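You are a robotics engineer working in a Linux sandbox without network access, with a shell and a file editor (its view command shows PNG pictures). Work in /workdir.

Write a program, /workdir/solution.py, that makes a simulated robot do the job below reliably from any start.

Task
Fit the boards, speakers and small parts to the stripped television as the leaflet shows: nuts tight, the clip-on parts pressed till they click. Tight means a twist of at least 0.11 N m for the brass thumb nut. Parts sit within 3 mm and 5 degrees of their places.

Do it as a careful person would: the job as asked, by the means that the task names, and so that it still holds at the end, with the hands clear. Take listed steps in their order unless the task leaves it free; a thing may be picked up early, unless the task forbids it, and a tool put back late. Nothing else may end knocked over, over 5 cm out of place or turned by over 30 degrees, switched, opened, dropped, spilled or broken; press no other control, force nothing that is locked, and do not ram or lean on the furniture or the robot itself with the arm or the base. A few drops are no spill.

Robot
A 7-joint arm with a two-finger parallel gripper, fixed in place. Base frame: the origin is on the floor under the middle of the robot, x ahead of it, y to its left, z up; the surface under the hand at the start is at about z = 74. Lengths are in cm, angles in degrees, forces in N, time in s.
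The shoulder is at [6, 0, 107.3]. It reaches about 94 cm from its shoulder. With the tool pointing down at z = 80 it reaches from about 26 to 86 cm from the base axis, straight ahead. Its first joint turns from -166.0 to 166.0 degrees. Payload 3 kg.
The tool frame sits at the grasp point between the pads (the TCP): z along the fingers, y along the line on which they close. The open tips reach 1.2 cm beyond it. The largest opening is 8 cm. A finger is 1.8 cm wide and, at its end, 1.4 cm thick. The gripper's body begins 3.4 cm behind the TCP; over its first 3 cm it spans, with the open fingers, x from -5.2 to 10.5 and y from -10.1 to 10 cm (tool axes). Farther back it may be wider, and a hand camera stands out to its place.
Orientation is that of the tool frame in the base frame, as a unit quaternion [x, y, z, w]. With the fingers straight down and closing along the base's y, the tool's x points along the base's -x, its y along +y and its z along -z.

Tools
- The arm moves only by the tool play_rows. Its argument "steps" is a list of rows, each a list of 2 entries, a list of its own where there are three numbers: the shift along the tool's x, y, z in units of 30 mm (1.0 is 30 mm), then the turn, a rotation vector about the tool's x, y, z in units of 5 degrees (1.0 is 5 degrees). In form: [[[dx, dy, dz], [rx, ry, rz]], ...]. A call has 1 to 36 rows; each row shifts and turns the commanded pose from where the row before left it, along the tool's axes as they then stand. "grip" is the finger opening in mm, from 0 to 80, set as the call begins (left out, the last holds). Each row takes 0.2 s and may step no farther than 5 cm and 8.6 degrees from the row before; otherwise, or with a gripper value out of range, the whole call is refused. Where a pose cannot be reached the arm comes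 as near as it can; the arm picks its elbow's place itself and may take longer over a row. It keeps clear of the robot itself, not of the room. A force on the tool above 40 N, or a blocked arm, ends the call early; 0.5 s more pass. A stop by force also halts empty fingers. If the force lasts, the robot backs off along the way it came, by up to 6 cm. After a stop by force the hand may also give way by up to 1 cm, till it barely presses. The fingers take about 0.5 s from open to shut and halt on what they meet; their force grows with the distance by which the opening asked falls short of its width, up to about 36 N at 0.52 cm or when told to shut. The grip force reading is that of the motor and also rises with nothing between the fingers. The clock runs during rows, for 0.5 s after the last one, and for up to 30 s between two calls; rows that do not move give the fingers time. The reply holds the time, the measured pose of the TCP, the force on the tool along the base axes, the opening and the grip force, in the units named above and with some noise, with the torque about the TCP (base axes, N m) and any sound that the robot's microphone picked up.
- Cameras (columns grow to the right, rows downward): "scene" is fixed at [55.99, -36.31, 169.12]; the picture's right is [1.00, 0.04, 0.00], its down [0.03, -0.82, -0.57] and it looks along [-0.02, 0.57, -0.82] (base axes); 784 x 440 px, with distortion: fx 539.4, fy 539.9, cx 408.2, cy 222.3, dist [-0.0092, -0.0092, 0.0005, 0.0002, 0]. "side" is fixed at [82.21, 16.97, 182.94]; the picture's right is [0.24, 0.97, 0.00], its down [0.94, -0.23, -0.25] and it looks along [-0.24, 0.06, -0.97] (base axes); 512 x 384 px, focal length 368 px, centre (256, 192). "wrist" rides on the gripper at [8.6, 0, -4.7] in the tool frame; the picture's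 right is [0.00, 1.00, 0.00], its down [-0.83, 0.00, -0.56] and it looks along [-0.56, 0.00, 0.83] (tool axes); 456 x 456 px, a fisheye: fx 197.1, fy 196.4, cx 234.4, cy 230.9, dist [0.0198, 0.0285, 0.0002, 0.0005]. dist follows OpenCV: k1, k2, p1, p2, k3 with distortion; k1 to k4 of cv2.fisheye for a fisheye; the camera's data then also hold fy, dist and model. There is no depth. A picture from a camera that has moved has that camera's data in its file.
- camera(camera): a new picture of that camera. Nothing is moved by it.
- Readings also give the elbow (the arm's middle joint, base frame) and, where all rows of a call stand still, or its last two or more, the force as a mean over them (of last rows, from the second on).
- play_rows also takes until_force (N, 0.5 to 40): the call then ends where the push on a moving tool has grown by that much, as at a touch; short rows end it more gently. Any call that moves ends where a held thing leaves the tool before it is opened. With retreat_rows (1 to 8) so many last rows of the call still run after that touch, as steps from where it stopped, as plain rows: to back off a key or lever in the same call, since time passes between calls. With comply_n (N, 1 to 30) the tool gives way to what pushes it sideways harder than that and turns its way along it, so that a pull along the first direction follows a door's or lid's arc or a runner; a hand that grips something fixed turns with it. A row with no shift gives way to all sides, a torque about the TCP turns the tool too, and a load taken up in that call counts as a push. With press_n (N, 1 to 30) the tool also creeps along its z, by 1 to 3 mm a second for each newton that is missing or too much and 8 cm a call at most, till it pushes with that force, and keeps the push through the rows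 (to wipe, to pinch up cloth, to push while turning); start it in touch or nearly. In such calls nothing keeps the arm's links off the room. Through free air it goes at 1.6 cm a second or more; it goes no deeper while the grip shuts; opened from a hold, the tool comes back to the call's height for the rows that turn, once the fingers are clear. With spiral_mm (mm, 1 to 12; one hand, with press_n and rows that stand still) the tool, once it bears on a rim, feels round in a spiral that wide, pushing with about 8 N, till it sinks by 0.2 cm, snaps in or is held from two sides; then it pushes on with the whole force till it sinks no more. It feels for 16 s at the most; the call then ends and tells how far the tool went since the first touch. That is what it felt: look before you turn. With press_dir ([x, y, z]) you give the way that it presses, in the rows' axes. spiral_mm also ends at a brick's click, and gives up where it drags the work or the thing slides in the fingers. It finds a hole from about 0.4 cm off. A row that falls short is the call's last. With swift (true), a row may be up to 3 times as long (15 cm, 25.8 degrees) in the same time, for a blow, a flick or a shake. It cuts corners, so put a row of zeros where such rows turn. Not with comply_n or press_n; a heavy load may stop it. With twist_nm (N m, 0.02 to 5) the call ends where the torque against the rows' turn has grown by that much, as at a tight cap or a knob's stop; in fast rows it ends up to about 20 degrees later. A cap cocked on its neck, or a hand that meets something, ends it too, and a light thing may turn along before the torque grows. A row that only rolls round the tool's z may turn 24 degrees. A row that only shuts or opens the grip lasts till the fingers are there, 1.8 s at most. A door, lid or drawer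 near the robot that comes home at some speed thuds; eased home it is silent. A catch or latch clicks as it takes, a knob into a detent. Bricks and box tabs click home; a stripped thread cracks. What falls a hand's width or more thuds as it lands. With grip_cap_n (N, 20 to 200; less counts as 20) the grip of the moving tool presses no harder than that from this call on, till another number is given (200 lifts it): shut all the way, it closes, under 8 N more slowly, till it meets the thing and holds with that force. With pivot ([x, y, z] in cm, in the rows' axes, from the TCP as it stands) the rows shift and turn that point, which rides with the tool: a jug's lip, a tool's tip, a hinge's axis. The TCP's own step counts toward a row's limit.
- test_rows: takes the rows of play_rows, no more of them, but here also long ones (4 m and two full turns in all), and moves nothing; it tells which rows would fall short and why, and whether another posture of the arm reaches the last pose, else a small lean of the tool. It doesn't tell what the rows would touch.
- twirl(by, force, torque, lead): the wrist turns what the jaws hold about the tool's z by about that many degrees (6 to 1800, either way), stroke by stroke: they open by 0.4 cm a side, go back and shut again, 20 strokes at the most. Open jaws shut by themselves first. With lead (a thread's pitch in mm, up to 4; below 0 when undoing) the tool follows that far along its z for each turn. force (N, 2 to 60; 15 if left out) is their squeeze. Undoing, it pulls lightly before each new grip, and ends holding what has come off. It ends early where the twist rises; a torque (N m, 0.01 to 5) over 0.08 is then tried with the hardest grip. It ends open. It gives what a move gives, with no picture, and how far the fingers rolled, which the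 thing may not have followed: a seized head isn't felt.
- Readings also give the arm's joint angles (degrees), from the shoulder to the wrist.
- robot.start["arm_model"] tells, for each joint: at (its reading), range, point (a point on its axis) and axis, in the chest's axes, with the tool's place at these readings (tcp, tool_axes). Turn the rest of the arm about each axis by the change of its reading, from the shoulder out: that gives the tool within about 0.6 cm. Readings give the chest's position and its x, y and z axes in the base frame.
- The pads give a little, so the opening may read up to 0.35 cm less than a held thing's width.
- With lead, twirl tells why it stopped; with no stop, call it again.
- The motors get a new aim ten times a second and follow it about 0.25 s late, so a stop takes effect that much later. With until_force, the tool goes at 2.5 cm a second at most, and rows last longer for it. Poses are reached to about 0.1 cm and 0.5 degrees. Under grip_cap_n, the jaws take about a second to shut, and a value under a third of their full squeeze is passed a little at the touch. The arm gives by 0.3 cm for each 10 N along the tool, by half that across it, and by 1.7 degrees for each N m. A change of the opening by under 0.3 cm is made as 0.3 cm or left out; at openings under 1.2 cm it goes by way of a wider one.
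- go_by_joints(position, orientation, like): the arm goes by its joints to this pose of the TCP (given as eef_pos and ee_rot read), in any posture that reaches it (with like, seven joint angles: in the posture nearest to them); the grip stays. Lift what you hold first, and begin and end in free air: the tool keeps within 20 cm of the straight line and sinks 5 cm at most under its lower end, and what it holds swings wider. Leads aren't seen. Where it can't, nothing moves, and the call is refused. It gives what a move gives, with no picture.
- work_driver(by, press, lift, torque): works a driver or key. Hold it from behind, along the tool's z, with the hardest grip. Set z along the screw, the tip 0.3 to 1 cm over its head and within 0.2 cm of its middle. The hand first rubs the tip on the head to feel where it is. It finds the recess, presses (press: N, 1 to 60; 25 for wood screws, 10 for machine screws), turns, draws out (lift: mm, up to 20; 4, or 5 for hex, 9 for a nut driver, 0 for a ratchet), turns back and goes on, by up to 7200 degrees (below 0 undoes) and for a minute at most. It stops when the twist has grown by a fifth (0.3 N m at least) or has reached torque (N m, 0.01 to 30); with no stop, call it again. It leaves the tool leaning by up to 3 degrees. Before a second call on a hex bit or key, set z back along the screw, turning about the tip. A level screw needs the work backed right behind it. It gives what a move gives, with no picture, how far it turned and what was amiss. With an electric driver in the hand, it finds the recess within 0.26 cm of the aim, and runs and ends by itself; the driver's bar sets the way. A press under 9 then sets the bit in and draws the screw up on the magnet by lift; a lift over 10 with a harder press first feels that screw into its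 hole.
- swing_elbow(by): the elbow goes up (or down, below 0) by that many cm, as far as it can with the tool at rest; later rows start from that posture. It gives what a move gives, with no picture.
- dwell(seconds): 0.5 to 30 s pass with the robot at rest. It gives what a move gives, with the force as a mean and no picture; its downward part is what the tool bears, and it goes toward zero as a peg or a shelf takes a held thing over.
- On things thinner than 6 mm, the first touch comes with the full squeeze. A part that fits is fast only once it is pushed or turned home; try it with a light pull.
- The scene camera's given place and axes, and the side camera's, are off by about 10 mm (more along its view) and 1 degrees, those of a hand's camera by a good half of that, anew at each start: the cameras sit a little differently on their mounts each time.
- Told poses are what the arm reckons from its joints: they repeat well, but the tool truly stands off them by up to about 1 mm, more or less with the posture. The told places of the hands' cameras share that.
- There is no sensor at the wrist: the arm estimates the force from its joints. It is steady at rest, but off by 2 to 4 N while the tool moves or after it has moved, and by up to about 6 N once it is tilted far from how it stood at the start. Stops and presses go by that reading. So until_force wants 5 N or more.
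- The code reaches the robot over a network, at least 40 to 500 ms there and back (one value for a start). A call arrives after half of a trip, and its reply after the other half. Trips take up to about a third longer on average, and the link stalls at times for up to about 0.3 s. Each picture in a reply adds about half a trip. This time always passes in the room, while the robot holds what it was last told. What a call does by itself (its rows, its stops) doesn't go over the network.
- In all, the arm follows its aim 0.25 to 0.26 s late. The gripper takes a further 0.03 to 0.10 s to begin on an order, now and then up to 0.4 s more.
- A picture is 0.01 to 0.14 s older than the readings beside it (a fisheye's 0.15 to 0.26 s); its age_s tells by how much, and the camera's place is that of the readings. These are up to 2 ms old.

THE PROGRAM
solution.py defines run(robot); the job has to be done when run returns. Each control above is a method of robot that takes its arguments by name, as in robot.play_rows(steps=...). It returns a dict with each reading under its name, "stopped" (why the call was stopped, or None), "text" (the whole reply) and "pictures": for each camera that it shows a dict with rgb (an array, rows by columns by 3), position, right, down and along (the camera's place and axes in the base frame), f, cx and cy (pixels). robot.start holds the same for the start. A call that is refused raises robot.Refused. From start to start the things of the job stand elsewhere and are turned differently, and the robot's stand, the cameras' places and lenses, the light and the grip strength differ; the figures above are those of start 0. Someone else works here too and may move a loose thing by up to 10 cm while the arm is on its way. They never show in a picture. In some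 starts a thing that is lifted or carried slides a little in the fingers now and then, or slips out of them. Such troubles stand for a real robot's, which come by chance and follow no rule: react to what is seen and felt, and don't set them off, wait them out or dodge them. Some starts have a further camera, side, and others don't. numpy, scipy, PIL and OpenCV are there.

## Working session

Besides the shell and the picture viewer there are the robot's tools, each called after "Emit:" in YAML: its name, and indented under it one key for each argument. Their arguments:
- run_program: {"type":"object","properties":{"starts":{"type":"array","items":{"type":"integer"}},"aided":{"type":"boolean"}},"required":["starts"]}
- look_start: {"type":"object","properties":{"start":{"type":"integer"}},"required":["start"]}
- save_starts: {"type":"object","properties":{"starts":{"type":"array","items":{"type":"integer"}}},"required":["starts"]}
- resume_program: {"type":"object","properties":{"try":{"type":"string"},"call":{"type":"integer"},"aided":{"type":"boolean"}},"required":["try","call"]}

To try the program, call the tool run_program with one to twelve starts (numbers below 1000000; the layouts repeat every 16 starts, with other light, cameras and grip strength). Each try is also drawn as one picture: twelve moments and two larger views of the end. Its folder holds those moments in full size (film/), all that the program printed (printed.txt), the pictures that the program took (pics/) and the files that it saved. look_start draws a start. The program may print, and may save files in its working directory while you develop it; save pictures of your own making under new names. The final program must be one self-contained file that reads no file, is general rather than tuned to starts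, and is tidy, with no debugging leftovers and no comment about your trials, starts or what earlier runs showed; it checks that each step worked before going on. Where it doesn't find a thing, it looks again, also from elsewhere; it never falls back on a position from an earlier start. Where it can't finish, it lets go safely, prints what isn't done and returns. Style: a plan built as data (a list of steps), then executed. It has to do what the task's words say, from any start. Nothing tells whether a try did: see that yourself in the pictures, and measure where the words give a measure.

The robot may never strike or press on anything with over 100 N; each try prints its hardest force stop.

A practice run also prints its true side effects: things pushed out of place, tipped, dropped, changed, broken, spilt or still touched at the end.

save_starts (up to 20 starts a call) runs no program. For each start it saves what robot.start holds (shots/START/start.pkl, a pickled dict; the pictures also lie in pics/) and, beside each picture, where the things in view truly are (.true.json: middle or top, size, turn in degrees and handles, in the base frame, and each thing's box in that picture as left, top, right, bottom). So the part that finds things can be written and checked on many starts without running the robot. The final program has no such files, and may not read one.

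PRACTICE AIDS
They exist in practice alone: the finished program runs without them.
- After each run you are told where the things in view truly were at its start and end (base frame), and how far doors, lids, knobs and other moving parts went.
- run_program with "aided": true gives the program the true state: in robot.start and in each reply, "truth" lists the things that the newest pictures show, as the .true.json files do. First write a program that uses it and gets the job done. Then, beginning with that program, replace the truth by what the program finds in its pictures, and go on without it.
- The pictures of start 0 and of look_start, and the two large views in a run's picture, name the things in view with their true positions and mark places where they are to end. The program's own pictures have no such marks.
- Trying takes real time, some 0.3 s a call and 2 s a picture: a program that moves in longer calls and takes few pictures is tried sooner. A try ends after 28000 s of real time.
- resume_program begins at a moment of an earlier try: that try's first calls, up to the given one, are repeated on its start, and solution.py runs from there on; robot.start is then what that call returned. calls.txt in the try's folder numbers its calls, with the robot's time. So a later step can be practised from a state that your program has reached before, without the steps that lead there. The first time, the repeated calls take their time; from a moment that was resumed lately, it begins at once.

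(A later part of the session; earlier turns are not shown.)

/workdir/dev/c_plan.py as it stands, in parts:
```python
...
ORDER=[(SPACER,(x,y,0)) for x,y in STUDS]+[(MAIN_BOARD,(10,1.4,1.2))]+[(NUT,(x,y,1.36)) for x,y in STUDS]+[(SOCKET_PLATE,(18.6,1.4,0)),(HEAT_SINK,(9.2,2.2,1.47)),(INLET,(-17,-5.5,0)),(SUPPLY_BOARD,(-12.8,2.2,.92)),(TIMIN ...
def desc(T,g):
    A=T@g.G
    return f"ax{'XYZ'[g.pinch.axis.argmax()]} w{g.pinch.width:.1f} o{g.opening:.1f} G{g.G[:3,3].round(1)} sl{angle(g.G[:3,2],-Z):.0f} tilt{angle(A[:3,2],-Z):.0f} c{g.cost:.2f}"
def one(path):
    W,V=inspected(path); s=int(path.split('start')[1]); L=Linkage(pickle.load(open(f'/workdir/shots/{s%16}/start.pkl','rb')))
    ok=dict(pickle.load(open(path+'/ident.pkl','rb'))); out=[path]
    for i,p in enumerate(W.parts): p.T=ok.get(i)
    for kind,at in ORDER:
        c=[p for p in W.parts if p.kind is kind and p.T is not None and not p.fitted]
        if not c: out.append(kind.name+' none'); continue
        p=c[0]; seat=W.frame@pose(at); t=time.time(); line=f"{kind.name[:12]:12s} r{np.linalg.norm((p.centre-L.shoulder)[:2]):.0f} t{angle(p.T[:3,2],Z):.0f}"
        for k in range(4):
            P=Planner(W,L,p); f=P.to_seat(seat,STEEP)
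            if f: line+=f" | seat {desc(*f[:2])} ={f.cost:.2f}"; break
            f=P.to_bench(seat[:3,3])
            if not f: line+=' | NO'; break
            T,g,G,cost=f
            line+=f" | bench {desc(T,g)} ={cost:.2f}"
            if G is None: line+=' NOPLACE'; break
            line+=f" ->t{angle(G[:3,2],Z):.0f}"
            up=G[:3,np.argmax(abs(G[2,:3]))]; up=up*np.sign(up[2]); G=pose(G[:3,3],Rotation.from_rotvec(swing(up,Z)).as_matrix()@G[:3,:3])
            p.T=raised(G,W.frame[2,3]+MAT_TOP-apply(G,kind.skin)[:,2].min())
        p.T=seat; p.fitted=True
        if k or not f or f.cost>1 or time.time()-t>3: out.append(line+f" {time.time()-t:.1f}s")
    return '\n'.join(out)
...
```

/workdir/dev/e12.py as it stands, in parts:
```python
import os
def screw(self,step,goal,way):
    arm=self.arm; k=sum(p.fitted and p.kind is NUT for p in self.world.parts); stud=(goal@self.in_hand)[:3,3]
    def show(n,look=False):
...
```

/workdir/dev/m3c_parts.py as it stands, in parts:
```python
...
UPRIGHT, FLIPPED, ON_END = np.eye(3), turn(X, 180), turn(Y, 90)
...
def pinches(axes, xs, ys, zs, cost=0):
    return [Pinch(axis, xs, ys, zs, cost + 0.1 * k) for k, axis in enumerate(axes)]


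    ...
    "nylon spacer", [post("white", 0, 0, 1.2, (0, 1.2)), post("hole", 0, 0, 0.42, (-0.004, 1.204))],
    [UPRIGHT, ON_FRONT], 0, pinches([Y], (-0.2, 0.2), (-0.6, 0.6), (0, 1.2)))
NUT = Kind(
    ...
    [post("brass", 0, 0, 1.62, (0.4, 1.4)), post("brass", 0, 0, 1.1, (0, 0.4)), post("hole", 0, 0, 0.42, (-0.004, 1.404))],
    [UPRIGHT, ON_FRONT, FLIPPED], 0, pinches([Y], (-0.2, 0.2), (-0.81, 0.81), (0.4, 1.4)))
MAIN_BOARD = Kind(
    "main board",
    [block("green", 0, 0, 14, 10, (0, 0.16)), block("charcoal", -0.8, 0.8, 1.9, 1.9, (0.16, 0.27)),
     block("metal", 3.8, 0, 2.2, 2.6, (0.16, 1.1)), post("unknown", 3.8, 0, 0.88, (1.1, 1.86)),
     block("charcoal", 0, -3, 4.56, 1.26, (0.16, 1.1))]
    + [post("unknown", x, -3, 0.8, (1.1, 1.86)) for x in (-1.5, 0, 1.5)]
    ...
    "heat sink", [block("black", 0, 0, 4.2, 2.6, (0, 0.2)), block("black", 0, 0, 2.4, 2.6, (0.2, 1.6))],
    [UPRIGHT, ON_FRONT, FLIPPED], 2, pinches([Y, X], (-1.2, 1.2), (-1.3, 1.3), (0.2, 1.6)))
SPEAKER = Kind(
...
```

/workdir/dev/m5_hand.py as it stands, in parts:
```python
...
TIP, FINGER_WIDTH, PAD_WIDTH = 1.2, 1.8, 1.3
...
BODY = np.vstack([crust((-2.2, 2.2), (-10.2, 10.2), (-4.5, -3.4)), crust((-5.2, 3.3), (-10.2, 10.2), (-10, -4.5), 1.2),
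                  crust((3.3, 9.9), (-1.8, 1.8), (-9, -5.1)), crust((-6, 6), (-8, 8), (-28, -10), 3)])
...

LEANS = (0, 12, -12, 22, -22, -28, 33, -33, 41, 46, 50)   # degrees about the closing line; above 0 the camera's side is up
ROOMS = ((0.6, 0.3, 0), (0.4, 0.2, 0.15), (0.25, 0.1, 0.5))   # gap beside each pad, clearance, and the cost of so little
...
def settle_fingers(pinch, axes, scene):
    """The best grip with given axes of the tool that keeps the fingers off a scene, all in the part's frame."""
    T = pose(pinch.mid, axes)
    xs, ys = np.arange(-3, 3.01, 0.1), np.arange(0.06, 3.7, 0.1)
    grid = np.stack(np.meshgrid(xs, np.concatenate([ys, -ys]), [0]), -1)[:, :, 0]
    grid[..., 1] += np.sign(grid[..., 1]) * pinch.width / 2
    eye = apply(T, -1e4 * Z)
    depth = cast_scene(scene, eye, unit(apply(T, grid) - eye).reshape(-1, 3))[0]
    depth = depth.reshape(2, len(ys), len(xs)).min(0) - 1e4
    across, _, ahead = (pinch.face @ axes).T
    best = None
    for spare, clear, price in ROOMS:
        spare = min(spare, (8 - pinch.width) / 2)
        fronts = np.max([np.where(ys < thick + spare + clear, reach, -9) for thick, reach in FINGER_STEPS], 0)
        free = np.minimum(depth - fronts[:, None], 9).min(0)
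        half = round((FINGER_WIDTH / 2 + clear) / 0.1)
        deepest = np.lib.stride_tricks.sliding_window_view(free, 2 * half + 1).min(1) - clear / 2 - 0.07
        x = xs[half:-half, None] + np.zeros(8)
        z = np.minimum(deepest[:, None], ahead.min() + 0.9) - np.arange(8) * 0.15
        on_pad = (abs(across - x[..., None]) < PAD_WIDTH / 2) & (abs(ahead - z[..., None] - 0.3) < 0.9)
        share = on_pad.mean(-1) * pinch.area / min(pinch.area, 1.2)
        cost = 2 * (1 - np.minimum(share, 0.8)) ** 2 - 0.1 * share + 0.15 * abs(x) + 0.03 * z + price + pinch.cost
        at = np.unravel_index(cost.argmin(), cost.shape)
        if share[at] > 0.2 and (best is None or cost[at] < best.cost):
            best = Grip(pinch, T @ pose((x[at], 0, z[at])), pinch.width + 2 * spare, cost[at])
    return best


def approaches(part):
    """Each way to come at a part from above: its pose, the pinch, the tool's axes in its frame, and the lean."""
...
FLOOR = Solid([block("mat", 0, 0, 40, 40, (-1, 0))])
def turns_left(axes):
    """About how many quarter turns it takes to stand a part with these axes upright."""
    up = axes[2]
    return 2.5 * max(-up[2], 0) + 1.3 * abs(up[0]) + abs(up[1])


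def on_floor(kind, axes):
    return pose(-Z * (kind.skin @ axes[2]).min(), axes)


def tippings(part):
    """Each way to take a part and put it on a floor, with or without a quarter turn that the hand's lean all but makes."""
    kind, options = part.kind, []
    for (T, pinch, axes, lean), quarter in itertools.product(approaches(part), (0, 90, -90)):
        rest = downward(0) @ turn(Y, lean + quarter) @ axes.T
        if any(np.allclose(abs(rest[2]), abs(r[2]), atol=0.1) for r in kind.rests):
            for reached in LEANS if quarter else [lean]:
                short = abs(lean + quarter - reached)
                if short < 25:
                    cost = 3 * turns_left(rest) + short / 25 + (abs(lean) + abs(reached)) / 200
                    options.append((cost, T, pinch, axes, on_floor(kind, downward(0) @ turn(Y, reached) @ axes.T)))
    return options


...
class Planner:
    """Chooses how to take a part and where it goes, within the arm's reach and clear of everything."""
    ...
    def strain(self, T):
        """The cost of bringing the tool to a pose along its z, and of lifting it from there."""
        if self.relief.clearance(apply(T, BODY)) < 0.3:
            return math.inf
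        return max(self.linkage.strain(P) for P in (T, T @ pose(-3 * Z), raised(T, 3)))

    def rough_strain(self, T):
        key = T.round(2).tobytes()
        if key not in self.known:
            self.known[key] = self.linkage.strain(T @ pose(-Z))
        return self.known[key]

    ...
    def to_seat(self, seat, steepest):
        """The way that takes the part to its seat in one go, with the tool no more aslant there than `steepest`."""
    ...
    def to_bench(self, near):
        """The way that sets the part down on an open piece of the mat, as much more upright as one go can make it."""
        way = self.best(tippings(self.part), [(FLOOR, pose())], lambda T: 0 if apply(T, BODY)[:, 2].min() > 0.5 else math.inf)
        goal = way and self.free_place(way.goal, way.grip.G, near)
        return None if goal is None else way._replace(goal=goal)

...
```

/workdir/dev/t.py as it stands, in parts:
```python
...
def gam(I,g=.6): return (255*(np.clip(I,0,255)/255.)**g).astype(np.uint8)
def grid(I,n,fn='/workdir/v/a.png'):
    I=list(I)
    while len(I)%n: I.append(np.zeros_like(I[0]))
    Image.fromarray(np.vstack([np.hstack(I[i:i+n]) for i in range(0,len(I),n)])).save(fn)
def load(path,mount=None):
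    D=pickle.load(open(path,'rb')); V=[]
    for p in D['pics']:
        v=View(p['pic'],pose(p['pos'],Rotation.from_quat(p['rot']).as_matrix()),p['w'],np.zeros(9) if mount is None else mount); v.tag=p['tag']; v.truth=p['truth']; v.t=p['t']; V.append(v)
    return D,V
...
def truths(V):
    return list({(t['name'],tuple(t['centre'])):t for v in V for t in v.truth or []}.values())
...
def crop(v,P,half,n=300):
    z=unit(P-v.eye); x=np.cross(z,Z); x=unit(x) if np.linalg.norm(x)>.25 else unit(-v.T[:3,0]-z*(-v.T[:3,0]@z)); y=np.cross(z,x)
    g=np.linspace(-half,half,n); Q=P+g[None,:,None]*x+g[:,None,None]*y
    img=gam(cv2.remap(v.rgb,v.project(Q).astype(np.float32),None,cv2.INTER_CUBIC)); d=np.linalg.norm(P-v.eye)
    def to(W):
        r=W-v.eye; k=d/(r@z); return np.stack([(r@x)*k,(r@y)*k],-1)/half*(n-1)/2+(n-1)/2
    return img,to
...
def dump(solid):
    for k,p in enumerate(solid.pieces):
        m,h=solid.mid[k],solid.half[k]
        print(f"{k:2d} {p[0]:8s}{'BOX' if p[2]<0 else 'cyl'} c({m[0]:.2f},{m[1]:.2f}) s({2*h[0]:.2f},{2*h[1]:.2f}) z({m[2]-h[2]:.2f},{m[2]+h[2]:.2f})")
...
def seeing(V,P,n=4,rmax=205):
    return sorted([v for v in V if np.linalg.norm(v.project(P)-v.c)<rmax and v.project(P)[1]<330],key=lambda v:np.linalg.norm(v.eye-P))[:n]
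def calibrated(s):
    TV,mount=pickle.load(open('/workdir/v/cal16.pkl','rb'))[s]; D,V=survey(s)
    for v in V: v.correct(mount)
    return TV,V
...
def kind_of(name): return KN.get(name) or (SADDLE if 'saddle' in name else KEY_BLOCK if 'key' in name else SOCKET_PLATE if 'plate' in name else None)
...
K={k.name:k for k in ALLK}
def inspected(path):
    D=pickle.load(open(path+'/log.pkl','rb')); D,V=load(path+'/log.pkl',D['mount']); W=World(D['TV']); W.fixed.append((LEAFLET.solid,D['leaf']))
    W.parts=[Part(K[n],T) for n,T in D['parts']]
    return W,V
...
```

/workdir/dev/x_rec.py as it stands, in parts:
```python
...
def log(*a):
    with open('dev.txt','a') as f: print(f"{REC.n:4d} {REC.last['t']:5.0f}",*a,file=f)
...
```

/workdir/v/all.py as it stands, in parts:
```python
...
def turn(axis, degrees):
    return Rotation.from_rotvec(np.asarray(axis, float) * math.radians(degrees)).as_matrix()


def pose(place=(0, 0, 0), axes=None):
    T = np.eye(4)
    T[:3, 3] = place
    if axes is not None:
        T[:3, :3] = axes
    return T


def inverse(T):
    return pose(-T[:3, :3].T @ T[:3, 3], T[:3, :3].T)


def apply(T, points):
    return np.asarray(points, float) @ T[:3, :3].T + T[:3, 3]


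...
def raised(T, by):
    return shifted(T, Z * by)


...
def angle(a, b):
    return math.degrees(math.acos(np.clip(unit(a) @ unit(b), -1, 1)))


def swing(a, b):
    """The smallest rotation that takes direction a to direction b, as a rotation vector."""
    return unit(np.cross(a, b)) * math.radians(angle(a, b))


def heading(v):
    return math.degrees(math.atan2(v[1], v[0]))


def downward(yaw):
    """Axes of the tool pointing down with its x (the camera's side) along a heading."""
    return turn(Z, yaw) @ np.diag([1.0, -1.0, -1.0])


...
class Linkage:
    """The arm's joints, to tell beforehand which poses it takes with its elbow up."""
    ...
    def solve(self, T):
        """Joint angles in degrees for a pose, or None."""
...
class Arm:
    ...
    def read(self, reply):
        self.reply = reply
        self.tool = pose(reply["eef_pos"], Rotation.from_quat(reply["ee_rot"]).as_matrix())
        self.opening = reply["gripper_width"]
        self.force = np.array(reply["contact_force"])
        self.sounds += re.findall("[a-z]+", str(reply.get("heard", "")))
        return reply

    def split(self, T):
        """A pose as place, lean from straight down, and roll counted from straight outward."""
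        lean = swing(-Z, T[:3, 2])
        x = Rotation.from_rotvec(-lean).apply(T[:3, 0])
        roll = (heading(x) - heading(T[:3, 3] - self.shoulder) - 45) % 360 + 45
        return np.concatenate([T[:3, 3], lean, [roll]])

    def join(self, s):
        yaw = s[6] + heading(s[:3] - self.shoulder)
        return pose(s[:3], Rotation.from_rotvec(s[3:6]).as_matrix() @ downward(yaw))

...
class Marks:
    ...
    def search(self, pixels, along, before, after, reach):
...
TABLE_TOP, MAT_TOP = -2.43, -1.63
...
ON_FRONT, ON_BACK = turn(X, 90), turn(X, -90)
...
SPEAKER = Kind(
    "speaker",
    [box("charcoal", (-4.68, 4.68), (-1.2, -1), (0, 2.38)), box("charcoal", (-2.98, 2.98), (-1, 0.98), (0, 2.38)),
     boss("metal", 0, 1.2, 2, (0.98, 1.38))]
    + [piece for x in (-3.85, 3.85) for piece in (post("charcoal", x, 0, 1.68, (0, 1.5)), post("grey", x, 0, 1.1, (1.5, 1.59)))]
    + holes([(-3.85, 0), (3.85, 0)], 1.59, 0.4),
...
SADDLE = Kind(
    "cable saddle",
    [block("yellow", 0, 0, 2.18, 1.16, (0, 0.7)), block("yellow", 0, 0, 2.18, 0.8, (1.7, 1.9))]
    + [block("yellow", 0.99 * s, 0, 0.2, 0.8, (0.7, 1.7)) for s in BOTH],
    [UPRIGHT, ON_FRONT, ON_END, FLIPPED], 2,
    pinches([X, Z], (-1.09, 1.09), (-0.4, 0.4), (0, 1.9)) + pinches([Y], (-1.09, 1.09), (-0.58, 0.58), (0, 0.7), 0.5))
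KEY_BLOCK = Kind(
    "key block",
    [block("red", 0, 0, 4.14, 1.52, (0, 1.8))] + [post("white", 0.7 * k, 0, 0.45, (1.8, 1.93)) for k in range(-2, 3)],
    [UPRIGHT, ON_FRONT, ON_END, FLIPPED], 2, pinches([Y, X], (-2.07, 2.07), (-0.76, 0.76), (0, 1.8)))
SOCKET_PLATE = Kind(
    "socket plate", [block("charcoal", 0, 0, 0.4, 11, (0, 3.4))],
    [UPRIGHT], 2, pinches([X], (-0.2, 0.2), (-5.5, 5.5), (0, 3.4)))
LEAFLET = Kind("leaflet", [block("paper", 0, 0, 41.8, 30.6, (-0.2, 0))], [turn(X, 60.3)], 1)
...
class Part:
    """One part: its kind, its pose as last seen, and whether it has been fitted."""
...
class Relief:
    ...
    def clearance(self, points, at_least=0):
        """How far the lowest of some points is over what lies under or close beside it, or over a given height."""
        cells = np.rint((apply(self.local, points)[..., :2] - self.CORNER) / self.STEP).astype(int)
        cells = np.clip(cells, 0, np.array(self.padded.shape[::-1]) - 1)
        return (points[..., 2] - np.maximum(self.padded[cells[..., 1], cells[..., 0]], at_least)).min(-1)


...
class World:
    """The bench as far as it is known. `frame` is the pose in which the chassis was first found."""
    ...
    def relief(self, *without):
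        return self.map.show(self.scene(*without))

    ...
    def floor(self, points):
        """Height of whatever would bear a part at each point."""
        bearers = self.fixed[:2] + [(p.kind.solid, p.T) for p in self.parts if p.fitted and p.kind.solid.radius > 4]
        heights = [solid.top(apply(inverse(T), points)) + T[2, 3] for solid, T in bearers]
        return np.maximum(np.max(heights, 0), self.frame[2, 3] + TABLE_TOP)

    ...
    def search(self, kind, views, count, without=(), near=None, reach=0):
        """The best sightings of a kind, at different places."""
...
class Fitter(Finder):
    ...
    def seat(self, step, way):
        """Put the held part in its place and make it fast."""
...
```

```bash
cd /workdir/dev; python - <<'EOF'
s=open('m5_hand.py').read()
old=s[s.index("        on_pad = ("):s.index("        cost = 2 * (1 - np.minimum")]
new='''        abreast = abs(across - x[..., None]) < PAD_WIDTH / 2
        on_pad = abreast & (abs(ahead - z[..., None] - 0.3) < 0.9)
        share = on_pad.mean(-1) * pinch.area / min(pinch.area, 1.2) * (abreast.mean(-1) * np.ptp(across) > 0.35)
'''
s=s.replace(old,new); open('m5_hand.py','w').write(s)
s=open('c_plan.py').read()
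s=s[:s.index("def one(path)")]+'''FOUND=pickle.load(open('/workdir/v/found16.pkl','rb')); CAL=pickle.load(open('/workdir/v/cal16.pkl','rb'))
def drop(W,kind,G):
    up=G[:3,np.argmax(abs(G[2,:3]))]; up=up*np.sign(up[2]); G=pose(G[:3,3],Rotation.from_rotvec(swing(up,Z)).as_matrix()@G[:3,:3])
    return raised(G,W.frame[2,3]+MAT_TOP-apply(G,kind.skin)[:,2].min())
def layout(s):
    W=World(CAL[s][0]); L=Linkage(pickle.load(open(f'/workdir/shots/{s%16}/start.pkl','rb')))
    W.fixed.append((LEAFLET.solid,W.frame@pose((0,26,11.4),LEAFLET.rests[0])))
    W.parts=[Part(K[n],T) for n,T in FOUND[s]]
    for p in W.parts:
        under=W.floor(apply(p.T,p.kind.skin))-apply(p.T,p.kind.skin)[:,2]; p.T=raised(p.T,max(np.quantile(under,.98),0)*(p.kind.solid.radius<2.5))
    return W,L
def one(s):
    W,L=layout(s); out=[f'# {s}']; picks=0; t0=time.time()
    for kind,at in ORDER:
        c=[p for p in W.parts if p.kind is kind and p.T is not None and not p.fitted]
        if not c: out.append(kind.name+' none'); continue
        p=min(c,key=lambda p:angle(p.T[:3,2],Z)); seat=W.frame@pose(at); t=time.time(); line=f"{kind.name[:12]:12s} r{np.linalg.norm((p.centre-L.shoulder)[:2]):.0f} t{angle(p.T[:3,2],Z):.0f}"; worst=0
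        for k in range(5):
            P=Planner(W,L,p); f=P.to_seat(seat,STEEP); picks+=1
            if f: worst=max(worst,f.cost); line+=f" | seat {desc(*f[:2])} ={f.cost:.2f}"*(f.cost>2); break
            f=P.to_bench(seat[:3,3])
            if not f: line+=' | NO'; break
            T,g,G,cost=f; before=p.T; p.T=drop(W,kind,G); cost-=3*turns_left(p.T[:3,:3]); worst=max(worst,cost)
            line+=f" | {desc(T,g)+f' ={cost:.2f}' if cost>2 else ''}->t{angle(p.T[:3,2],Z):.0f}"
        p.T=seat; p.fitted=True
        if k>1 or not f or worst>2 or time.time()-t>8: out.append(line+f" {time.time()-t:.1f}s")
    out[0]+=f' picks {picks} {time.time()-t0:.0f}s'
    return '\\n'.join(out)
STEEP=25
if __name__=='__main__':
    with Pool(2) as p:
        for r in p.imap(one,[int(a) for a in sys.argv[1:]] or range(16),1): print(r,flush=True)
'''
open('c_plan.py','w').write(s)
EOF
cd ..; export OMP_NUM_THREADS=1 OPENBLAS_NUM_THREADS=1; time python dev/c_plan.py
```

```text
multiprocessing.pool.RemoteTraceback: 
"""
Traceback (most recent call last):
  File "/workdir/dev/c_plan.py", line 27, in one
    if f: worst=max(worst,f.cost); line+=f" | seat {desc(*f[:2])} ={f.cost:.2f}"*(f.cost>2); break
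                                         ~~~~~~~~~~~~~~~~~~~~~~~~~~~~~~~~~~~~~~~^^~~~~~~~~~
TypeError: can't multiply sequence by non-int of type 'numpy.bool'
"""

The above exception was the direct cause of the following exception:

Traceback (most recent call last):
  File "/workdir/dev/c_plan.py", line 39, in <module>
    for r in p.imap(one,[int(a) for a in sys.argv[1:]] or range(16),1): print(r,flush=True)
             ~~~~~~^^^^^^^^^^^^^^^^^^^^^^^^^^^^^^^^^^^^^^^^^^^^^^^^^^^
TypeError: can't multiply sequence by non-int of type 'numpy.bool'

real	0m8.982s
user	0m10.324s
sys	0m0.539s
```

```bash
cd /workdir; sed -i 's/\*(f.cost>2)/*int(f.cost>2)/' dev/c_plan.py; export OMP_NUM_THREADS=1 OPENBLAS_NUM_THREADS=1; time python dev/c_plan.py | sed 's/  */ /g'
```

```text
# 0 picks 28 13s
nylon spacer r44 t95 | axY w1.2 o2.0 G[1. 0. 1.2] sl57 tilt28 c0.40 =2.59->t0 1.0s
mains inlet r61 t180 | ->t90 | ->t0 5.1s
speaker r54 t89 | ->t90 | ->t90 | ->t90 | ->t90 | ->t90 2.0s
cable saddle r86 t83 | NO 0.2s
cable saddle r49 t86 | axX w2.2 o3.0 G[ 0. -1.2 1.8] sl57 tilt29 c1.24 =2.97->t0 0.5s
# 1 picks 26 11s
nylon spacer r37 t87 | NO 0.5s
nylon spacer r34 t92 | NO 0.5s
nylon spacer r39 t93 | axY w1.2 o1.7 G[1. 0. 1.3] sl49 tilt38 c0.87 =2.29->t0 0.8s
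cable saddle r66 t89 | ->t90 | ->t0 0.9s
cable saddle r77 t93 | ->t90 | ->t0 2.1s
# 2 picks 26 11s
mains inlet r63 t93 | axX w2.8 o4.0 G[ 0. -1.1 1.5] sl68 tilt25 c0.04 =2.13->t0 0.7s
speaker r50 t85 | ->t90 | ->t90 | ->t90 | ->t90 | ->t90 2.0s
# 3 picks 26 10s
nylon spacer r40 t88 | NO 0.5s
cable saddle r51 t85 | ->t90 | ->t0 2.5s
cable saddle r68 t98 | ->t90 | axX w2.2 o3.0 G[ 0. -1.1 1.7] sl40 tilt50 c1.29 =2.06->t0 2.8s
# 4 picks 28 12s
nylon spacer r47 t87 | axY w1.2 o1.7 G[1. 0. 1.2] sl68 tilt25 c0.91 =3.11->t0 0.9s
nylon spacer r44 t93 | axY w1.2 o1.7 G[1.1 0. 1.3] sl49 tilt44 c1.11 =2.12->t0 0.6s
main board r88 t5 | NO 0.1s
thumb nut r47 t92 | NO 0.2s
mains inlet r71 t175 | ->t90 | ->t0 3.5s
speaker r51 t16 | seat axY w2.6 o3.8 G[-0.1 0.1 1.8] sl12 tilt18 c-0.09 =2.80 0.1s
cable saddle r58 t94 | axX w2.2 o2.7 G[0. 1.2 1. ] sl57 tilt37 c1.56 =2.85->t0 0.4s
key block r60 t169 | ->t90 | ->t0 3.4s
# 5 picks 31 10s
nylon spacer r41 t91 | axY w1.2 o1.7 G[1.1 0. 1.1] sl57 tilt34 c0.94 =2.23->t0 0.6s
nylon spacer r85 t94 | NO 0.0s
mains inlet r65 t175 | ->t90 | ->t0 1.2s
speaker r55 t96 | ->t90 | ->t90 | ->t90 | ->t90 | ->t90 2.0s
cable saddle r76 t93 | ->t90 | ->t0 1.7s
cable saddle r46 t93 | ->t90 | ->t0 1.3s
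# 6 picks 34 11s
heat sink r70 t167 | ->t180 | ->t180 | ->t180 | ->t180 | ->t180 2.4s
mains inlet r73 t85 | ->t90 | ->t0 0.9s
speaker r58 t90 | ->t90 | ->t90 | ->t90 | ->t90 | ->t90 1.4s
cable saddle r59 t87 | axX w2.2 o3.0 G[ 0. -1. 1.5] sl68 tilt20 c0.34 =2.87->t0 0.3s
# 7 picks 29 5s
nylon spacer r33 t90 | axY w1.2 o1.7 G[1.1 0. 1.2] sl49 tilt41 c1.08 =2.09->t0 0.5s
mains inlet r72 t95 | ->t90 | ->t0 0.5s
cable saddle r64 t85 | axX w2.2 o3.0 G[0. 1.1 1.4] sl68 tilt17 c0.49 =2.14->t0 0.2s
key block r62 t179 | ->t90 | ->t0 0.6s
# 8 picks 28 5s
nylon spacer r33 t80 | axY w1.2 o2.0 G[0.9 0. 1.4] sl44 tilt36 c0.59 =2.07->t0 0.5s
nylon spacer r32 t85 | axY w1.2 o1.7 G[1.3 0. 1.2] sl57 tilt28 c1.73 =3.18->t0 0.4s
nylon spacer r33 t92 | NO 0.3s
nylon spacer r39 t95 | NO 0.3s
thumb nut r28 t83 | NO 0.2s
mains inlet r54 t93 | axX w2.8 o3.3 G[ 0. -1.5 1.4] sl68 tilt25 c0.94 =2.49->t0 0.4s
speaker r50 t84 | ->t90 | ->t90 | ->t90 | ->t90 | ->t90 1.7s
cable saddle r69 t91 | axX w2.2 o3.0 G[0. 1.2 1.3] sl68 tilt23 c0.81 =2.21->t0 0.4s
# 9 picks 23 4s
mains inlet r64 t90 | axX w2.8 o3.6 G[ 0. -1.7 1.9] sl68 tilt22 c1.03 =2.11->t0 0.4s
cable saddle r54 t78 | axX w2.2 o3.0 G[0. 1. 1.6] sl68 tilt12 c0.50 =2.03->t0 0.2s
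# 10 picks 26 8s
nylon spacer r33 t84 | NO 0.3s
thumb nut r27 t84 | axY w1.6 o2.1 G[0.9 0. 0.3] sl112 tilt28 c0.50 =2.52->t180 | ->t180 | ->t180 | ->t180 | ->t180 3.0s
cable saddle r57 t89 | axX w2.2 o3.0 G[ 0. -1.3 1.8] sl57 tilt32 c1.35 =2.05->t0 0.5s
# 11 picks 27 5s
nylon spacer r41 t92 | axY w1.2 o2.0 G[1. 0. 1.3] sl57 tilt35 c0.59 =2.56->t0 0.6s
mains inlet r72 t92 | axX w2.8 o3.3 G[0. 1.8 1.5] sl68 tilt24 c1.74 =2.82->t0 0.3s
cable saddle r44 t84 | ->t90 | ->t0 0.9s
cable saddle r68 t86 | axX w2.2 o3.0 G[ 0. -1. 1.5] sl68 tilt18 c0.41 =2.21->t0 0.3s
# 12 picks 24 6s
nylon spacer r34 t84 | axY w1.2 o2.0 G[0.8 0. 1.4] sl68 tilt16 c0.33 =2.47->t0 0.6s
nylon spacer r41 t88 | NO 0.4s
cable saddle r72 t99 | ->t90 | ->t0 1.2s
# 13 picks 26 6s
nylon spacer r39 t87 | axY w1.2 o1.7 G[1.1 0. 1.1] sl68 tilt19 c1.11 =2.75->t0 0.6s
nylon spacer r39 t94 | axY w1.2 o1.7 G[0.8 0. 1.5] sl57 tilt29 c0.84 =2.10->t0 0.7s
thumb nut r43 t92 | NO 0.3s
cable saddle r75 t91 | ->t90 | ->t0 1.3s
# 14 picks 28 9s
nylon spacer r47 t89 | axY w1.2 o1.7 G[1. 0. 1.1] sl68 tilt23 c0.68 =2.71->t0 0.8s
main board r84 t4 | seat axY w1.3 o2.1 G[-0.3 -3. 1.8] sl12 tilt15 c0.55 =2.26 0.2s
mains inlet r83 t81 | ->t90 | ->t0 2.6s
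supply board r80 t9 | seat axY w2.7 o3.2 G[0.4 0. 2.5] sl22 tilt27 c0.44 =2.74 0.1s
cable saddle r94 t12 | NO 0.1s
cable saddle r56 t86 | axX w2.2 o2.7 G[ 0. -1.1 2. ] sl40 tilt47 c1.67 =2.67->t0 0.7s
key block r64 t96 | axX w4.1 o4.6 G[0. 1.3 1.1] sl68 tilt30 c0.80 =2.60->t0 0.4s
# 15 picks 24 10s
thumb nut r28 t88 | NO 0.2s
cable saddle r47 t173 | ->t90 | ->t0 2.7s
real	1m16.706s
user	2m20.719s
sys	0m1.004s
```

```bash
cd /workdir; cat > /tmp/a.py <<'EOF'
exec(open('/workdir/dev/t.py').read())
out=[]
for s in range(16):
    TV,V=calibrated(s); tr=truths(V); L=Linkage(pickle.load(open(f'/workdir/shots/{s%16}/start.pkl','rb')))
    tr=[t for t in tr if kind_of(t['name'])]; out.append(tr)
    print(s,len(tr),'; '.join(f"{kind_of(t['name']).name.split()[-1][:6]} t{t['tilt']:.0f} r{np.linalg.norm((t['centre']-L.shoulder)[:2]):.0f}" for t in tr if t['tilt']>12 or not 30<np.linalg.norm((t['centre']-L.shoulder)[:2])<79))
pickle.dump(out,open('v/truth16.pkl','wb')); print(tr[0])
EOF
python /tmp/a.py
```

```text
0 16 board t0 r82; sink t13 r78; speake t90 r53; inlet t90 r60
1 16 speake t13 r46; inlet t90 r52
2 16 board t8 r81; speake t90 r49; inlet t90 r63
3 16 board t4 r84; inlet t90 r62
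4 16 spacer t90 r44; spacer t90 r46; board t9 r87; nut t90 r46; board t0 r82; speake t30 r51; inlet t90 r71
5 16 spacer t90 r41; board t5 r81; board t8 r80; inlet t90 r65
6 16 board t8 r86; board t0 r82; inlet t90 r73
7 16 spacer t90 r33; inlet t90 r71
8 16 spacer t90 r31; nut t90 r28; nut t180 r28; speake t90 r50; inlet t90 r55
9 16 board t10 r79; inlet t90 r64
10 16 nut t180 r27; sink t20 r42; inlet t90 r56
11 16 inlet t90 r72
12 16 inlet t90 r54
13 16 board t8 r82; nut t90 r43; inlet t90 r56
14 18 spacer t90 r44; board t8 r84; nut t90 r45; board t0 r80; inlet t90 r83; block t90 r64; saddle t90 r56
15 16 spacer t0 r29; nut t0 r28; inlet t90 r53
{'name': 'nylon spacer', 'centre': [21.4, 28.8, 75.4], 'size': [1.2, 1.2, 1.2], 'yaw': 5.0, 'tilt': 0, 'foot_top_z': [74.8, 76.0]}
```

```bash
cd /workdir; python - <<'EOF'
s=open('dev/c_plan.py').read()
s=s.replace("    W.parts=[Part(K[n],T) for n,T in FOUND[s]]\n","""    W.parts=[Part(K[n],T) for n,T in FOUND[s] if K[n] in (SADDLE,KEY_BLOCK,SOCKET_PLATE) and np.linalg.norm(T[:2,3]-L.shoulder[:2])<85]
    rng=np.random.default_rng(s+SEED)
    for t in TRUTH[s]:
        k=kind_of(t['name'])
        if k in (SADDLE,KEY_BLOCK): continue
        T=min([T for n,T in FOUND[s] if K[n] is k],key=lambda T:np.linalg.norm(apply(T,k.solid.centre)-t['centre'])); R=T[:3,:3]
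        if abs(angle(R[:,2],Z)-t['tilt'])>12 or t['tilt']==0 or np.linalg.norm(apply(T,k.solid.centre)-t['centre'])>1 or (not k.folds and SEED):
            R=turn(Z,t['yaw'] if t['tilt']<45 else rng.uniform(0,360))@turn(X,t['tilt'])
        W.parts.append(Part(k,pose(t['centre']-R@k.solid.centre,R)))
""").replace("def drop(","import os\nSEED=int(os.environ.get('SEED',0)); TRUTH=pickle.load(open('/workdir/v/truth16.pkl','rb'))\ndef drop(")
s=s.replace("*(p.kind.solid.radius<2.5))","*(p.kind in (SADDLE,KEY_BLOCK)))")
open('dev/c_plan.py','w').write(s)
EOF
cat > /tmp/a.py <<'EOF'
src=open('/workdir/dev/c_plan.py').read(); exec(src[:src.index("if __name__")])
for up in (ON_FRONT,ON_BACK):
  p=Part(SPEAKER,on_floor(SPEAKER,up)); print('up',up[2])
  for cost,T,pinch,axes,goal in tippings(p):
    if cost<1.5:
        g=settle_fingers(pinch,axes,[(FLOOR,inverse(T)),(SPEAKER.solid,pose()),(FLOOR,inverse(goal))])
        print(round(cost,2),pinch.axis,'lean',round(angle((T[:3,:3]@axes)[:,2],-Z)),g and (round(g.cost,2),g.G[:3,3],apply(T@g.G,BODY)[:,2].min().round(2),apply(goal@g.G,BODY)[:,2].min().round(2)))
EOF
python /tmp/a.py | head -30
```

```text
up [0. 1. 0.]
1.22 [1. 0. 0.] lean 22 None
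1.08 [1. 0. 0.] lean 22 None
1.19 [1. 0. 0.] lean 28 (np.float64(1.96), array([0.   , 1.864, 2.3  ]), np.float64(2.92), np.float64(3.23))
1.01 [1. 0. 0.] lean 28 (np.float64(1.96), array([0.   , 1.864, 2.3  ]), np.float64(2.92), np.float64(2.44))
0.87 [1. 0. 0.] lean 28 (np.float64(1.96), array([0.   , 1.864, 2.3  ]), np.float64(2.92), np.float64(1.79))
1.29 [1. 0. 0.] lean 33 None
1.01 [1. 0. 0.] lean 33 None
0.84 [1. 0. 0.] lean 33 None
0.7 [1. 0. 0.] lean 33 None
1.29 [1. 0. 0.] lean 33 None
1.18 [1. 0. 0.] lean 41 (np.float64(1.4), array([0.   , 1.678, 2.658]), np.float64(2.86), np.float64(3.37))
1.01 [1. 0. 0.] lean 41 (np.float64(1.4), array([0.   , 1.678, 2.658]), np.float64(2.86), np.float64(2.23))
1.22 [1. 0. 0.] lean 46 (np.float64(1.44), array([0.   , 1.538, 2.793]), np.float64(2.12), np.float64(4.63))
1.01 [1. 0. 0.] lean 46 (np.float64(1.44), array([0.   , 1.538, 2.793]), np.float64(2.12), np.float64(3.29))
0.84 [1. 0. 0.] lean 46 (np.float64(1.44), array([0.   , 1.538, 2.793]), np.float64(2.12), np.float64(2.15))
1.08 [1. 0. 0.] lean 50 (np.float64(1.21), array([0.   , 1.378, 2.844]), np.float64(1.49), np.float64(4.52))
0.87 [1. 0. 0.] lean 50 (np.float64(1.21), array([0.   , 1.378, 2.844]), np.float64(1.49), np.float64(3.17))
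0.7 [1. 0. 0.] lean 50 (np.float64(1.21), array([0.   , 1.378, 2.844]), np.float64(1.49), np.float64(2.02))
up [ 0. -1.  0.]
1.29 [1. 0. 0.] lean 33 None
1.18 [1. 0. 0.] lean 41 None
1.01 [1. 0. 0.] lean 41 None
1.22 [1. 0. 0.] lean 46 None
1.01 [1. 0. 0.] lean 46 None
0.84 [1. 0. 0.] lean 46 None
1.08 [1. 0. 0.] lean 50 None
0.87 [1. 0. 0.] lean 50 None
0.7 [1. 0. 0.] lean 50 None
1.22 [1. 0. 0.] lean 22 None
```

```bash
cd /workdir; cat > /tmp/a.py <<'EOF'
exec(open('/workdir/dev/t.py').read())
ims=[]
for path in ('012_start0','013_start2','013_start24','012_start4'):
    W,V=inspected('runs/'+path); tr=[t for v in V for t in v.truth or [] if 'speaker' in t['name'] and t['tilt']>20]
    c=np.array(tr[0]['centre'])
    vs=seeing(V,c,3); ims+=[gam(crop(v,c,6.5,260)[0] if isinstance(crop(v,c,6.5,260),tuple) else crop(v,c,6.5,260),.5) for v in vs]
grid(ims,6)
EOF
sed -n 34,40p dev/t.py | cut -c1-250; python /tmp/a.py
```

```text
def crop(v,P,half,n=300):
    z=unit(P-v.eye); x=np.cross(z,Z); x=unit(x) if np.linalg.norm(x)>.25 else unit(-v.T[:3,0]-z*(-v.T[:3,0]@z)); y=np.cross(z,x)
    g=np.linspace(-half,half,n); Q=P+g[None,:,None]*x+g[:,None,None]*y
    img=gam(cv2.remap(v.rgb,v.project(Q).astype(np.float32),None,cv2.INTER_CUBIC)); d=np.linalg.norm(P-v.eye)
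    def to(W):
        r=W-v.eye; k=d/(r@z); return np.stack([(r@x)*k,(r@y)*k],-1)/half*(n-1)/2+(n-1)/2
    return img,to
```

View /workdir/v/a.png

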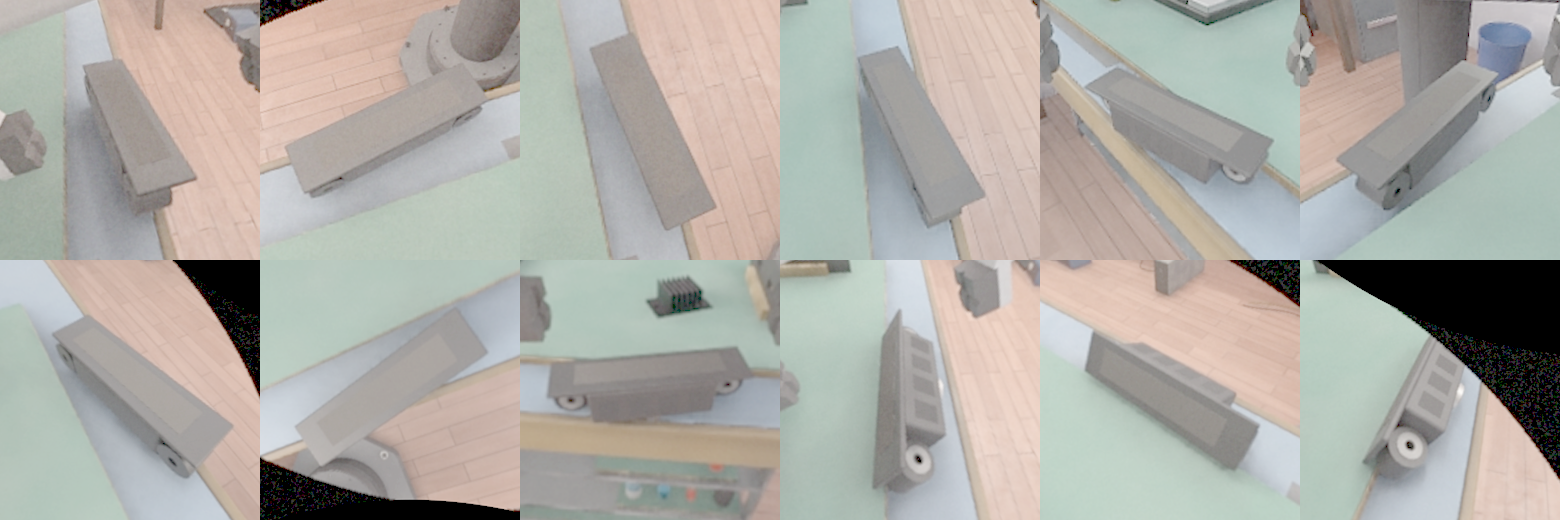

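```bash
cd /workdir; python - <<'EOF'
s=open('dev/m3c_parts.py').read()
s=s.replace("pinches([Y, X], (-1.2, 1.2), (-1.3, 1.3), (0.2, 1.6)))","\n    pinches([Y, X], (-1.2, 1.2), (-1.3, 1.3), (0.2, 1.6)) + pinches([X], (-2.1, 2.1), (-1.3, 1.3), (0, 0.2), 0.5))").replace("2, \n","2,\n")
open('dev/m3c_parts.py','w').write(s)
s=open('dev/c_plan.py').read()
s=s.replace("T,g,G,cost=f; before=p.T; p.T=drop(W,kind,G);","T,g,G,cost=f; before=p.T; p.T=drop(W,kind,G)\n            if kind is SPEAKER and p.T[2,1]<-.9: p.T=drop(W,kind,p.T@pose(axes=turn(X,90))); line+=' topple'; continue\n           ")
open('dev/c_plan.py','w').write(s)
EOF
export OMP_NUM_THREADS=1 OPENBLAS_NUM_THREADS=1; time python dev/c_plan.py | sed 's/  */ /g; s/ G\[[^]]*\]//g' | grep -v "saddle.*>t0"
```

```text
# 0 picks 22 4s
cable saddle none
# 1 picks 25 10s
# 2 picks 23 8s
mains inlet r63 t93 | axX w2.8 o4.0 sl68 tilt25 c0.05 =2.13->t0 0.6s
# 3 picks 25 9s
main board r84 t8 | seat axY w2.6 o3.8 sl0 tilt8 c0.67 =2.23 0.2s
# 4 picks 27 8s
nylon spacer r46 t87 | axY w1.2 o1.7 sl68 tilt25 c0.74 =3.09->t0 0.6s
nylon spacer r44 t93 | axY w1.2 o1.7 sl49 tilt44 c1.20 =2.21->t0 0.7s
main board r87 t5 | NO 0.1s
thumb nut r46 t92 | NO 0.3s
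key block r60 t169 | ->t90 | ->t0 2.6s
# 5 picks 26 6s
nylon spacer r41 t91 | axY w1.2 o1.7 sl49 tilt42 c1.08 =2.09->t0 0.4s
mains inlet r65 t90 | axX w2.8 o4.0 sl57 tilt33 c0.05 =2.02->t0 0.4s
# 6 picks 25 4s
mains inlet r73 t85 | ->t90 | ->t0 1.0s
supply board r82 t0 | seat axY w2.7 o3.2 sl22 tilt22 c0.44 =2.56 0.1s
# 7 picks 27 7s
nylon spacer r33 t90 | axY w1.2 o1.7 sl49 tilt41 c1.08 =2.09->t0 0.5s
mains inlet r71 t95 | ->t90 | ->t0 1.7s
key block r62 t179 | ->t90 | ->t0 0.8s
# 8 picks 27 12s
nylon spacer r31 t85 | NO 0.4s
thumb nut r28 t83 | NO 0.3s
thumb nut r28 t180 | ->t180 | ->t180 | ->t180 | ->t180 | ->t180 4.6s
mains inlet r55 t93 | axX w2.8 o3.3 sl68 tilt25 c0.76 =2.32->t0 0.6s
# 9 picks 23 4s
mains inlet r64 t90 | axX w2.8 o3.6 sl68 tilt22 c1.26 =2.34->t0 0.5s
# 10 picks 26 10s
thumb nut r27 t180 | ->t180 | ->t180 | ->t180 | ->t180 | ->t180 4.9s
# 11 picks 24 6s
mains inlet r72 t92 | axX w2.8 o3.3 sl68 tilt24 c1.76 =2.84->t0 0.3s
# 12 picks 23 6s
# 13 picks 25 6s
thumb nut r43 t92 | axY w1.6 o2.1 sl49 tilt43 c1.52 =2.69->t0 0.6s
# 14 picks 25 10s
nylon spacer r44 t93 | axY w1.2 o1.7 sl44 tilt43 c1.18 =2.01->t0 0.6s
mains inlet r83 t81 | ->t90 | ->t0 2.5s
cable saddle none
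key block r64 t96 | axX w4.1 o4.6 sl68 tilt30 c0.80 =2.60->t0 0.4s
# 15 picks 23 7s
real	1m7.239s
user	2m4.460s
sys	0m1.094s
```

```bash
cd /workdir; python - <<'EOF'
s=open('dev/m3c_parts.py').read()
s=s.replace("[UPRIGHT, ON_FRONT], 0, pinches([Y], (-0.2, 0.2), (-0.6, 0.6), (0, 1.2)))","[UPRIGHT, ON_END], 0,\n    pinches([Y], (-0.2, 0.2), (-0.6, 0.6), (0, 1.2)) + pinches([Z], (-0.45, 0.45), (-0.45, 0.45), (0, 1.2)))")
s=s.replace("[UPRIGHT, ON_FRONT, FLIPPED], 0, pinches([Y], (-0.2, 0.2), (-0.81, 0.81), (0.4, 1.4)))","[UPRIGHT, ON_END, FLIPPED], 0,\n    pinches([Y], (-0.2, 0.2), (-0.81, 0.81), (0.4, 1.4)) + pinches([Z], (-0.45, 0.45), (-0.45, 0.45), (0, 1.4)))")
open('dev/m3c_parts.py','w').write(s)
s=open('dev/m5_hand.py').read()
old=s[s.index("                if short < 25:"):s.index("    return options\n")]
new='''                goal = on_floor(kind, downward(0) @ turn(Y, reached) @ axes.T)
                cost = 3 * turns_left(rest) + short / 25 + (abs(lean) + abs(reached)) / 200
                drops = () if short > 25 else (0, 0.5) if quarter else (0,)
                options += [(cost + drop, T, pinch, axes, raised(goal, drop)) for drop in drops]
'''
s=s.replace(old,new); open('dev/m5_hand.py','w').write(s)
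EOF
cat > /tmp/a.py <<'EOF'
src=open('/workdir/dev/c_plan.py').read(); exec(src[:src.index("if __name__")])
for s in (4,6,3):
  W,L=layout(s); p=[q for q in W.parts if q.kind is MAIN_BOARD][0]; P=Planner(W,L,p)
  print(s,'outward in board frame',heading(p.T[:3,:3].T@(p.centre-L.shoulder)).__round__(), apply(inverse(W.frame),p.centre))
  for pinch in MAIN_BOARD.pinches:
    o=[(round(np.linalg.norm((T@pose(pinch.mid,axes))[:3,3]-22*(T[:3,:3]@axes)[:,2]-L.shoulder),1),lean,round(P.rough_strain(T@pose(pinch.mid,axes)),1)) for T,q,axes,lean in approaches(p) if q is pinch]
    print(pinch.axis,pinch.mid,[tuple(map(float,a)) for a in sorted(o)[:8:2]])
T=pose((0,0,0))
for r in range(76,90,2): 
    T=pose(L.shoulder*(1,1,0)+(r,0,78),downward(180)); j=L.solve(T); print(r,round(np.linalg.norm(T[:3,3]+21*Z-L.shoulder),1),j is not None and j.round(0),L.strain(T))
EOF
python /tmp/a.py
```

```text
4 outward in board frame -14 [40.061 12.495 -0.12 ]
[0. 1. 0.] [ 0.   -3.    0.63] [(74.9, 50.0, inf), (76.8, 41.0, inf), (78.9, 33.0, inf), (82.3, -22.0, inf)]
[1. 0. 0.] [3.8  0.   0.63] [(91.0, 41.0, inf), (91.1, -33.0, inf), (91.1, 50.0, inf), (91.5, -22.0, inf)]
[0. 1. 0.] [3.8  0.   0.63] [(77.5, 50.0, inf), (79.5, 41.0, inf), (81.7, 33.0, inf), (85.1, -22.0, inf)]
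[1. 0. 0.] [ 0.   -3.    0.63] [(87.5, 46.0, inf), (87.6, 50.0, inf), (87.7, 33.0, inf), (88.3, -22.0, inf)]
6 outward in board frame 5 [33.392 14.551 -0.22 ]
[0. 1. 0.] [ 0.   -3.    0.63] [(72.1, 50.0, inf), (74.1, 41.0, 0.4), (76.2, 33.0, 0.1), (79.8, -22.0, inf)]
[1. 0. 0.] [3.8  0.   0.63] [(91.6, -12.0, inf), (91.7, -22.0, inf), (91.8, -28.0, inf), (91.9, 0.0, inf)]
[0. 1. 0.] [3.8  0.   0.63] [(76.0, 50.0, inf), (78.0, 41.0, inf), (80.2, 33.0, inf), (83.8, -22.0, inf)]
[1. 0. 0.] [ 0.   -3.    0.63] [(87.8, -12.0, inf), (87.9, -22.0, inf), (87.9, 0.0, inf), (88.1, -28.0, inf)]
3 outward in board frame -153 [42.771  9.249 -0.02 ]
[0. 1. 0.] [ 0.   -3.    0.63] [(72.8, 50.0, 1.2), (74.2, 41.0, 0.9), (75.8, 33.0, 0.4), (78.6, -22.0, 0.3)]
[1. 0. 0.] [3.8  0.   0.63] [(75.6, 46.0, 0.0), (75.7, 41.0, 0.0), (76.2, 33.0, 0.0), (77.3, -22.0, 0.0)]
[0. 1. 0.] [3.8  0.   0.63] [(68.1, 50.0, 1.3), (69.4, 41.0, 1.3), (71.0, 33.0, 0.8), (73.8, -22.0, 0.1)]
[1. 0. 0.] [ 0.   -3.    0.63] [(80.0, 46.0, inf), (80.2, 41.0, inf), (80.8, 33.0, inf), (81.9, -22.0, inf)]
76 76.5 [ 0. 61. -0. 66.  0. 53.  0.] 0.0
78 78.4 [ 0. 67. -0. 55.  0. 58.  0.] 0.0
80 80.4 [-0. 77. -0. 36.  0. 67.  0.] 0.9394147647586271
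82 82.4 False inf
84 84.4 False inf
86 86.4 False inf
88 88.4 False inf
```

```bash
cd /workdir; cat > /tmp/a.py <<'EOF'
src=open('/workdir/dev/c_plan.py').read(); exec(src[:src.index("if __name__")])
W,L=layout(4); p=[q for q in W.parts if q.kind is MAIN_BOARD][0]; P=Planner(W,L,p); print(np.degrees(L.limits).round().tolist(), p.T[2,:3])
for T,q,axes,lean in approaches(p):
    A=T@pose(q.mid,axes); d=np.linalg.norm(A[:3,3]-22*A[:3,2]-L.shoulder)
    if q is MAIN_BOARD.pinches[0] and d<84:
        scene=[(solid,inverse(T)@Q) for solid,Q in P.scene+[(p.kind.solid,T)]]; g=settle_fingers(q,axes,scene)
        A=T@g.G if g else A; j=L.solve(A)
        print(lean,round(d,1),j is not None and j.round(0),g and (g.cost.round(2),g.G[:3,3].round(1),P.relief.clearance(apply(A,BODY)).round(1),[round(L.strain(B),1) for B in (A,A@pose(-3*Z),raised(A,3))]))
EOF
python /tmp/a.py | sed 's/np.float64//g'
```

```text
[[-164.0, 164.0], [-99.0, 99.0], [-164.0, 164.0], [6.0, 174.0], [-164.0, 164.0], [-33.0, 179.0], [-209.0, 119.0]] [-0.061  0.055  0.997]
22 82.3 False ((0.68), array([-0.3, -3. ,  1.8]), (3.8), [inf, inf, inf])
33 78.9 [  16.   84.    0.   33.   19.   36. -209.] ((1.12), array([-0.8, -3. ,  1.9]), (3.0), [inf, inf, inf])
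41 76.8 False ((1.26), array([-1. , -3. ,  1.9]), (2.0), [inf, inf, inf])
46 75.7 False ((1.29), array([-1.5, -3. ,  1.9]), (1.4), [inf, inf, inf])
50 74.9 False ((1.32), array([-1.5, -3. ,  1.9]), (0.9), [inf, inf, inf])
-22 82.3 False ((0.68), array([-0.3, -3. ,  1.8]), (3.8), [inf, inf, inf])
-28 80.4 False ((0.96), array([-0.7, -3. ,  1.9]), (2.8), [inf, (0.6), inf])
-33 78.9 [ 16.  85.   0.  33.  19.  36. -28.] ((1.12), array([-0.8, -3. ,  1.9]), (1.8), [(1.3), (0.3), (0.7)])
```

```bash
cd /workdir; sed -i 's/-28, 33, -33, 41, 46, 50)/-28, 33, -33, -38, 41, 46, 50)/; s/self.linkage.strain(T @ pose(-Z))/self.linkage.strain(T @ pose(-1.6 * Z))/' dev/m5_hand.py; cat > /tmp/a.py <<'EOF'
import pickle,glob,re
for d in sorted(glob.glob('/workdir/runs/01[4-7]*')):
    try: D=pickle.load(open(d+'/log.pkl','rb'))
    except Exception as e: print(d,'none'); continue
    txt=open(d+'/dev.txt').read(); R=D.get('replies',[])
    print(d[-11:],'picks',len(re.findall(' shut ',txt)),'calls',len(R))
    for i,(n,name,kw,k,t) in enumerate(R):
        if 'left the tool' in t or 'thud' in t or 'slid' in t:
            g=lambda t,key:(re.search('^'+key+r'[^:]*: (.*)',t,re.M) or [0,''])[1]
            step=[m for m in re.finditer(r'^ *(\d+) +\d+ == \d+ (\D+)',txt,re.M) if int(m[1])<=n]
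            print('   ',n,step[-1][2] if step else '',name,k,kw,'from',g(R[i-1][4],'eef_pos'),'to',g(t,'eef_pos'),g(t,'stopped')[:70],g(t,'heard'))
EOF
python /tmp/a.py; tail -n 12 runs/017_start3/printed.txt | cut -c1-600; ls runs/017_start3
```

```text
/014_start1 picks 24 calls 423
/014_start3 picks 27 calls 417
    432 speaker  play_rows 4 {} from [21.81, 55.34, 76.38] to [21.86, 55.31, 78.83] the held thing left the tool; the commanded pose is now the measured o 
/014_start5 picks 26 calls 369
    375 timing board  play_rows 23 {} from [21.02, 67.63, 79.94] to [21.44, 67.41, 80.86] the held thing left the tool; the commanded pose is now the measured o 
    414 speaker  play_rows 4 {} from [29.5, 53.32, 76.18] to [29.5, 53.33, 78.65] the held thing left the tool; the commanded pose is now the measured o 
    428 speaker  play_rows 4 {} from [60.57, 4.24, 76.35] to [60.58, 4.25, 78.86] the held thing left the tool; the commanded pose is now the measured o 
/workdir/runs/015_start1 none
/workdir/runs/016_start1 none
/017_start1 picks 14 calls 443
017_start12 picks 22 calls 418
/017_start3 picks 14 calls 436
/017_start5 picks 15 calls 321
    49 nylon spacer  play_rows 20 {} from [26.36, 34.36, 77.87] to [54.44, 40.46, 81.08] the held thing left the tool; the commanded pose is now the measured o 
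/017_start9 picks 18 calls 380
    200 supply board  play_rows 36 {} from [23.89, 71.14, 80.84] to [38.89, 50.19, 82.48] the held thing left the tool; the commanded pose is now the measured o 
/workdir/runs/017_start3
{'camera': [133, 162.7014865875244], 'play_rows': [434, 1847.5275886058807], 'swing_elbow': [1, 0.9078717231750488], 'twirl': [1, 12.815417528152466]} 2127
calls.txt
dev.txt
film
film.png
log.pkl
pics
printed.txt
solution.py
```

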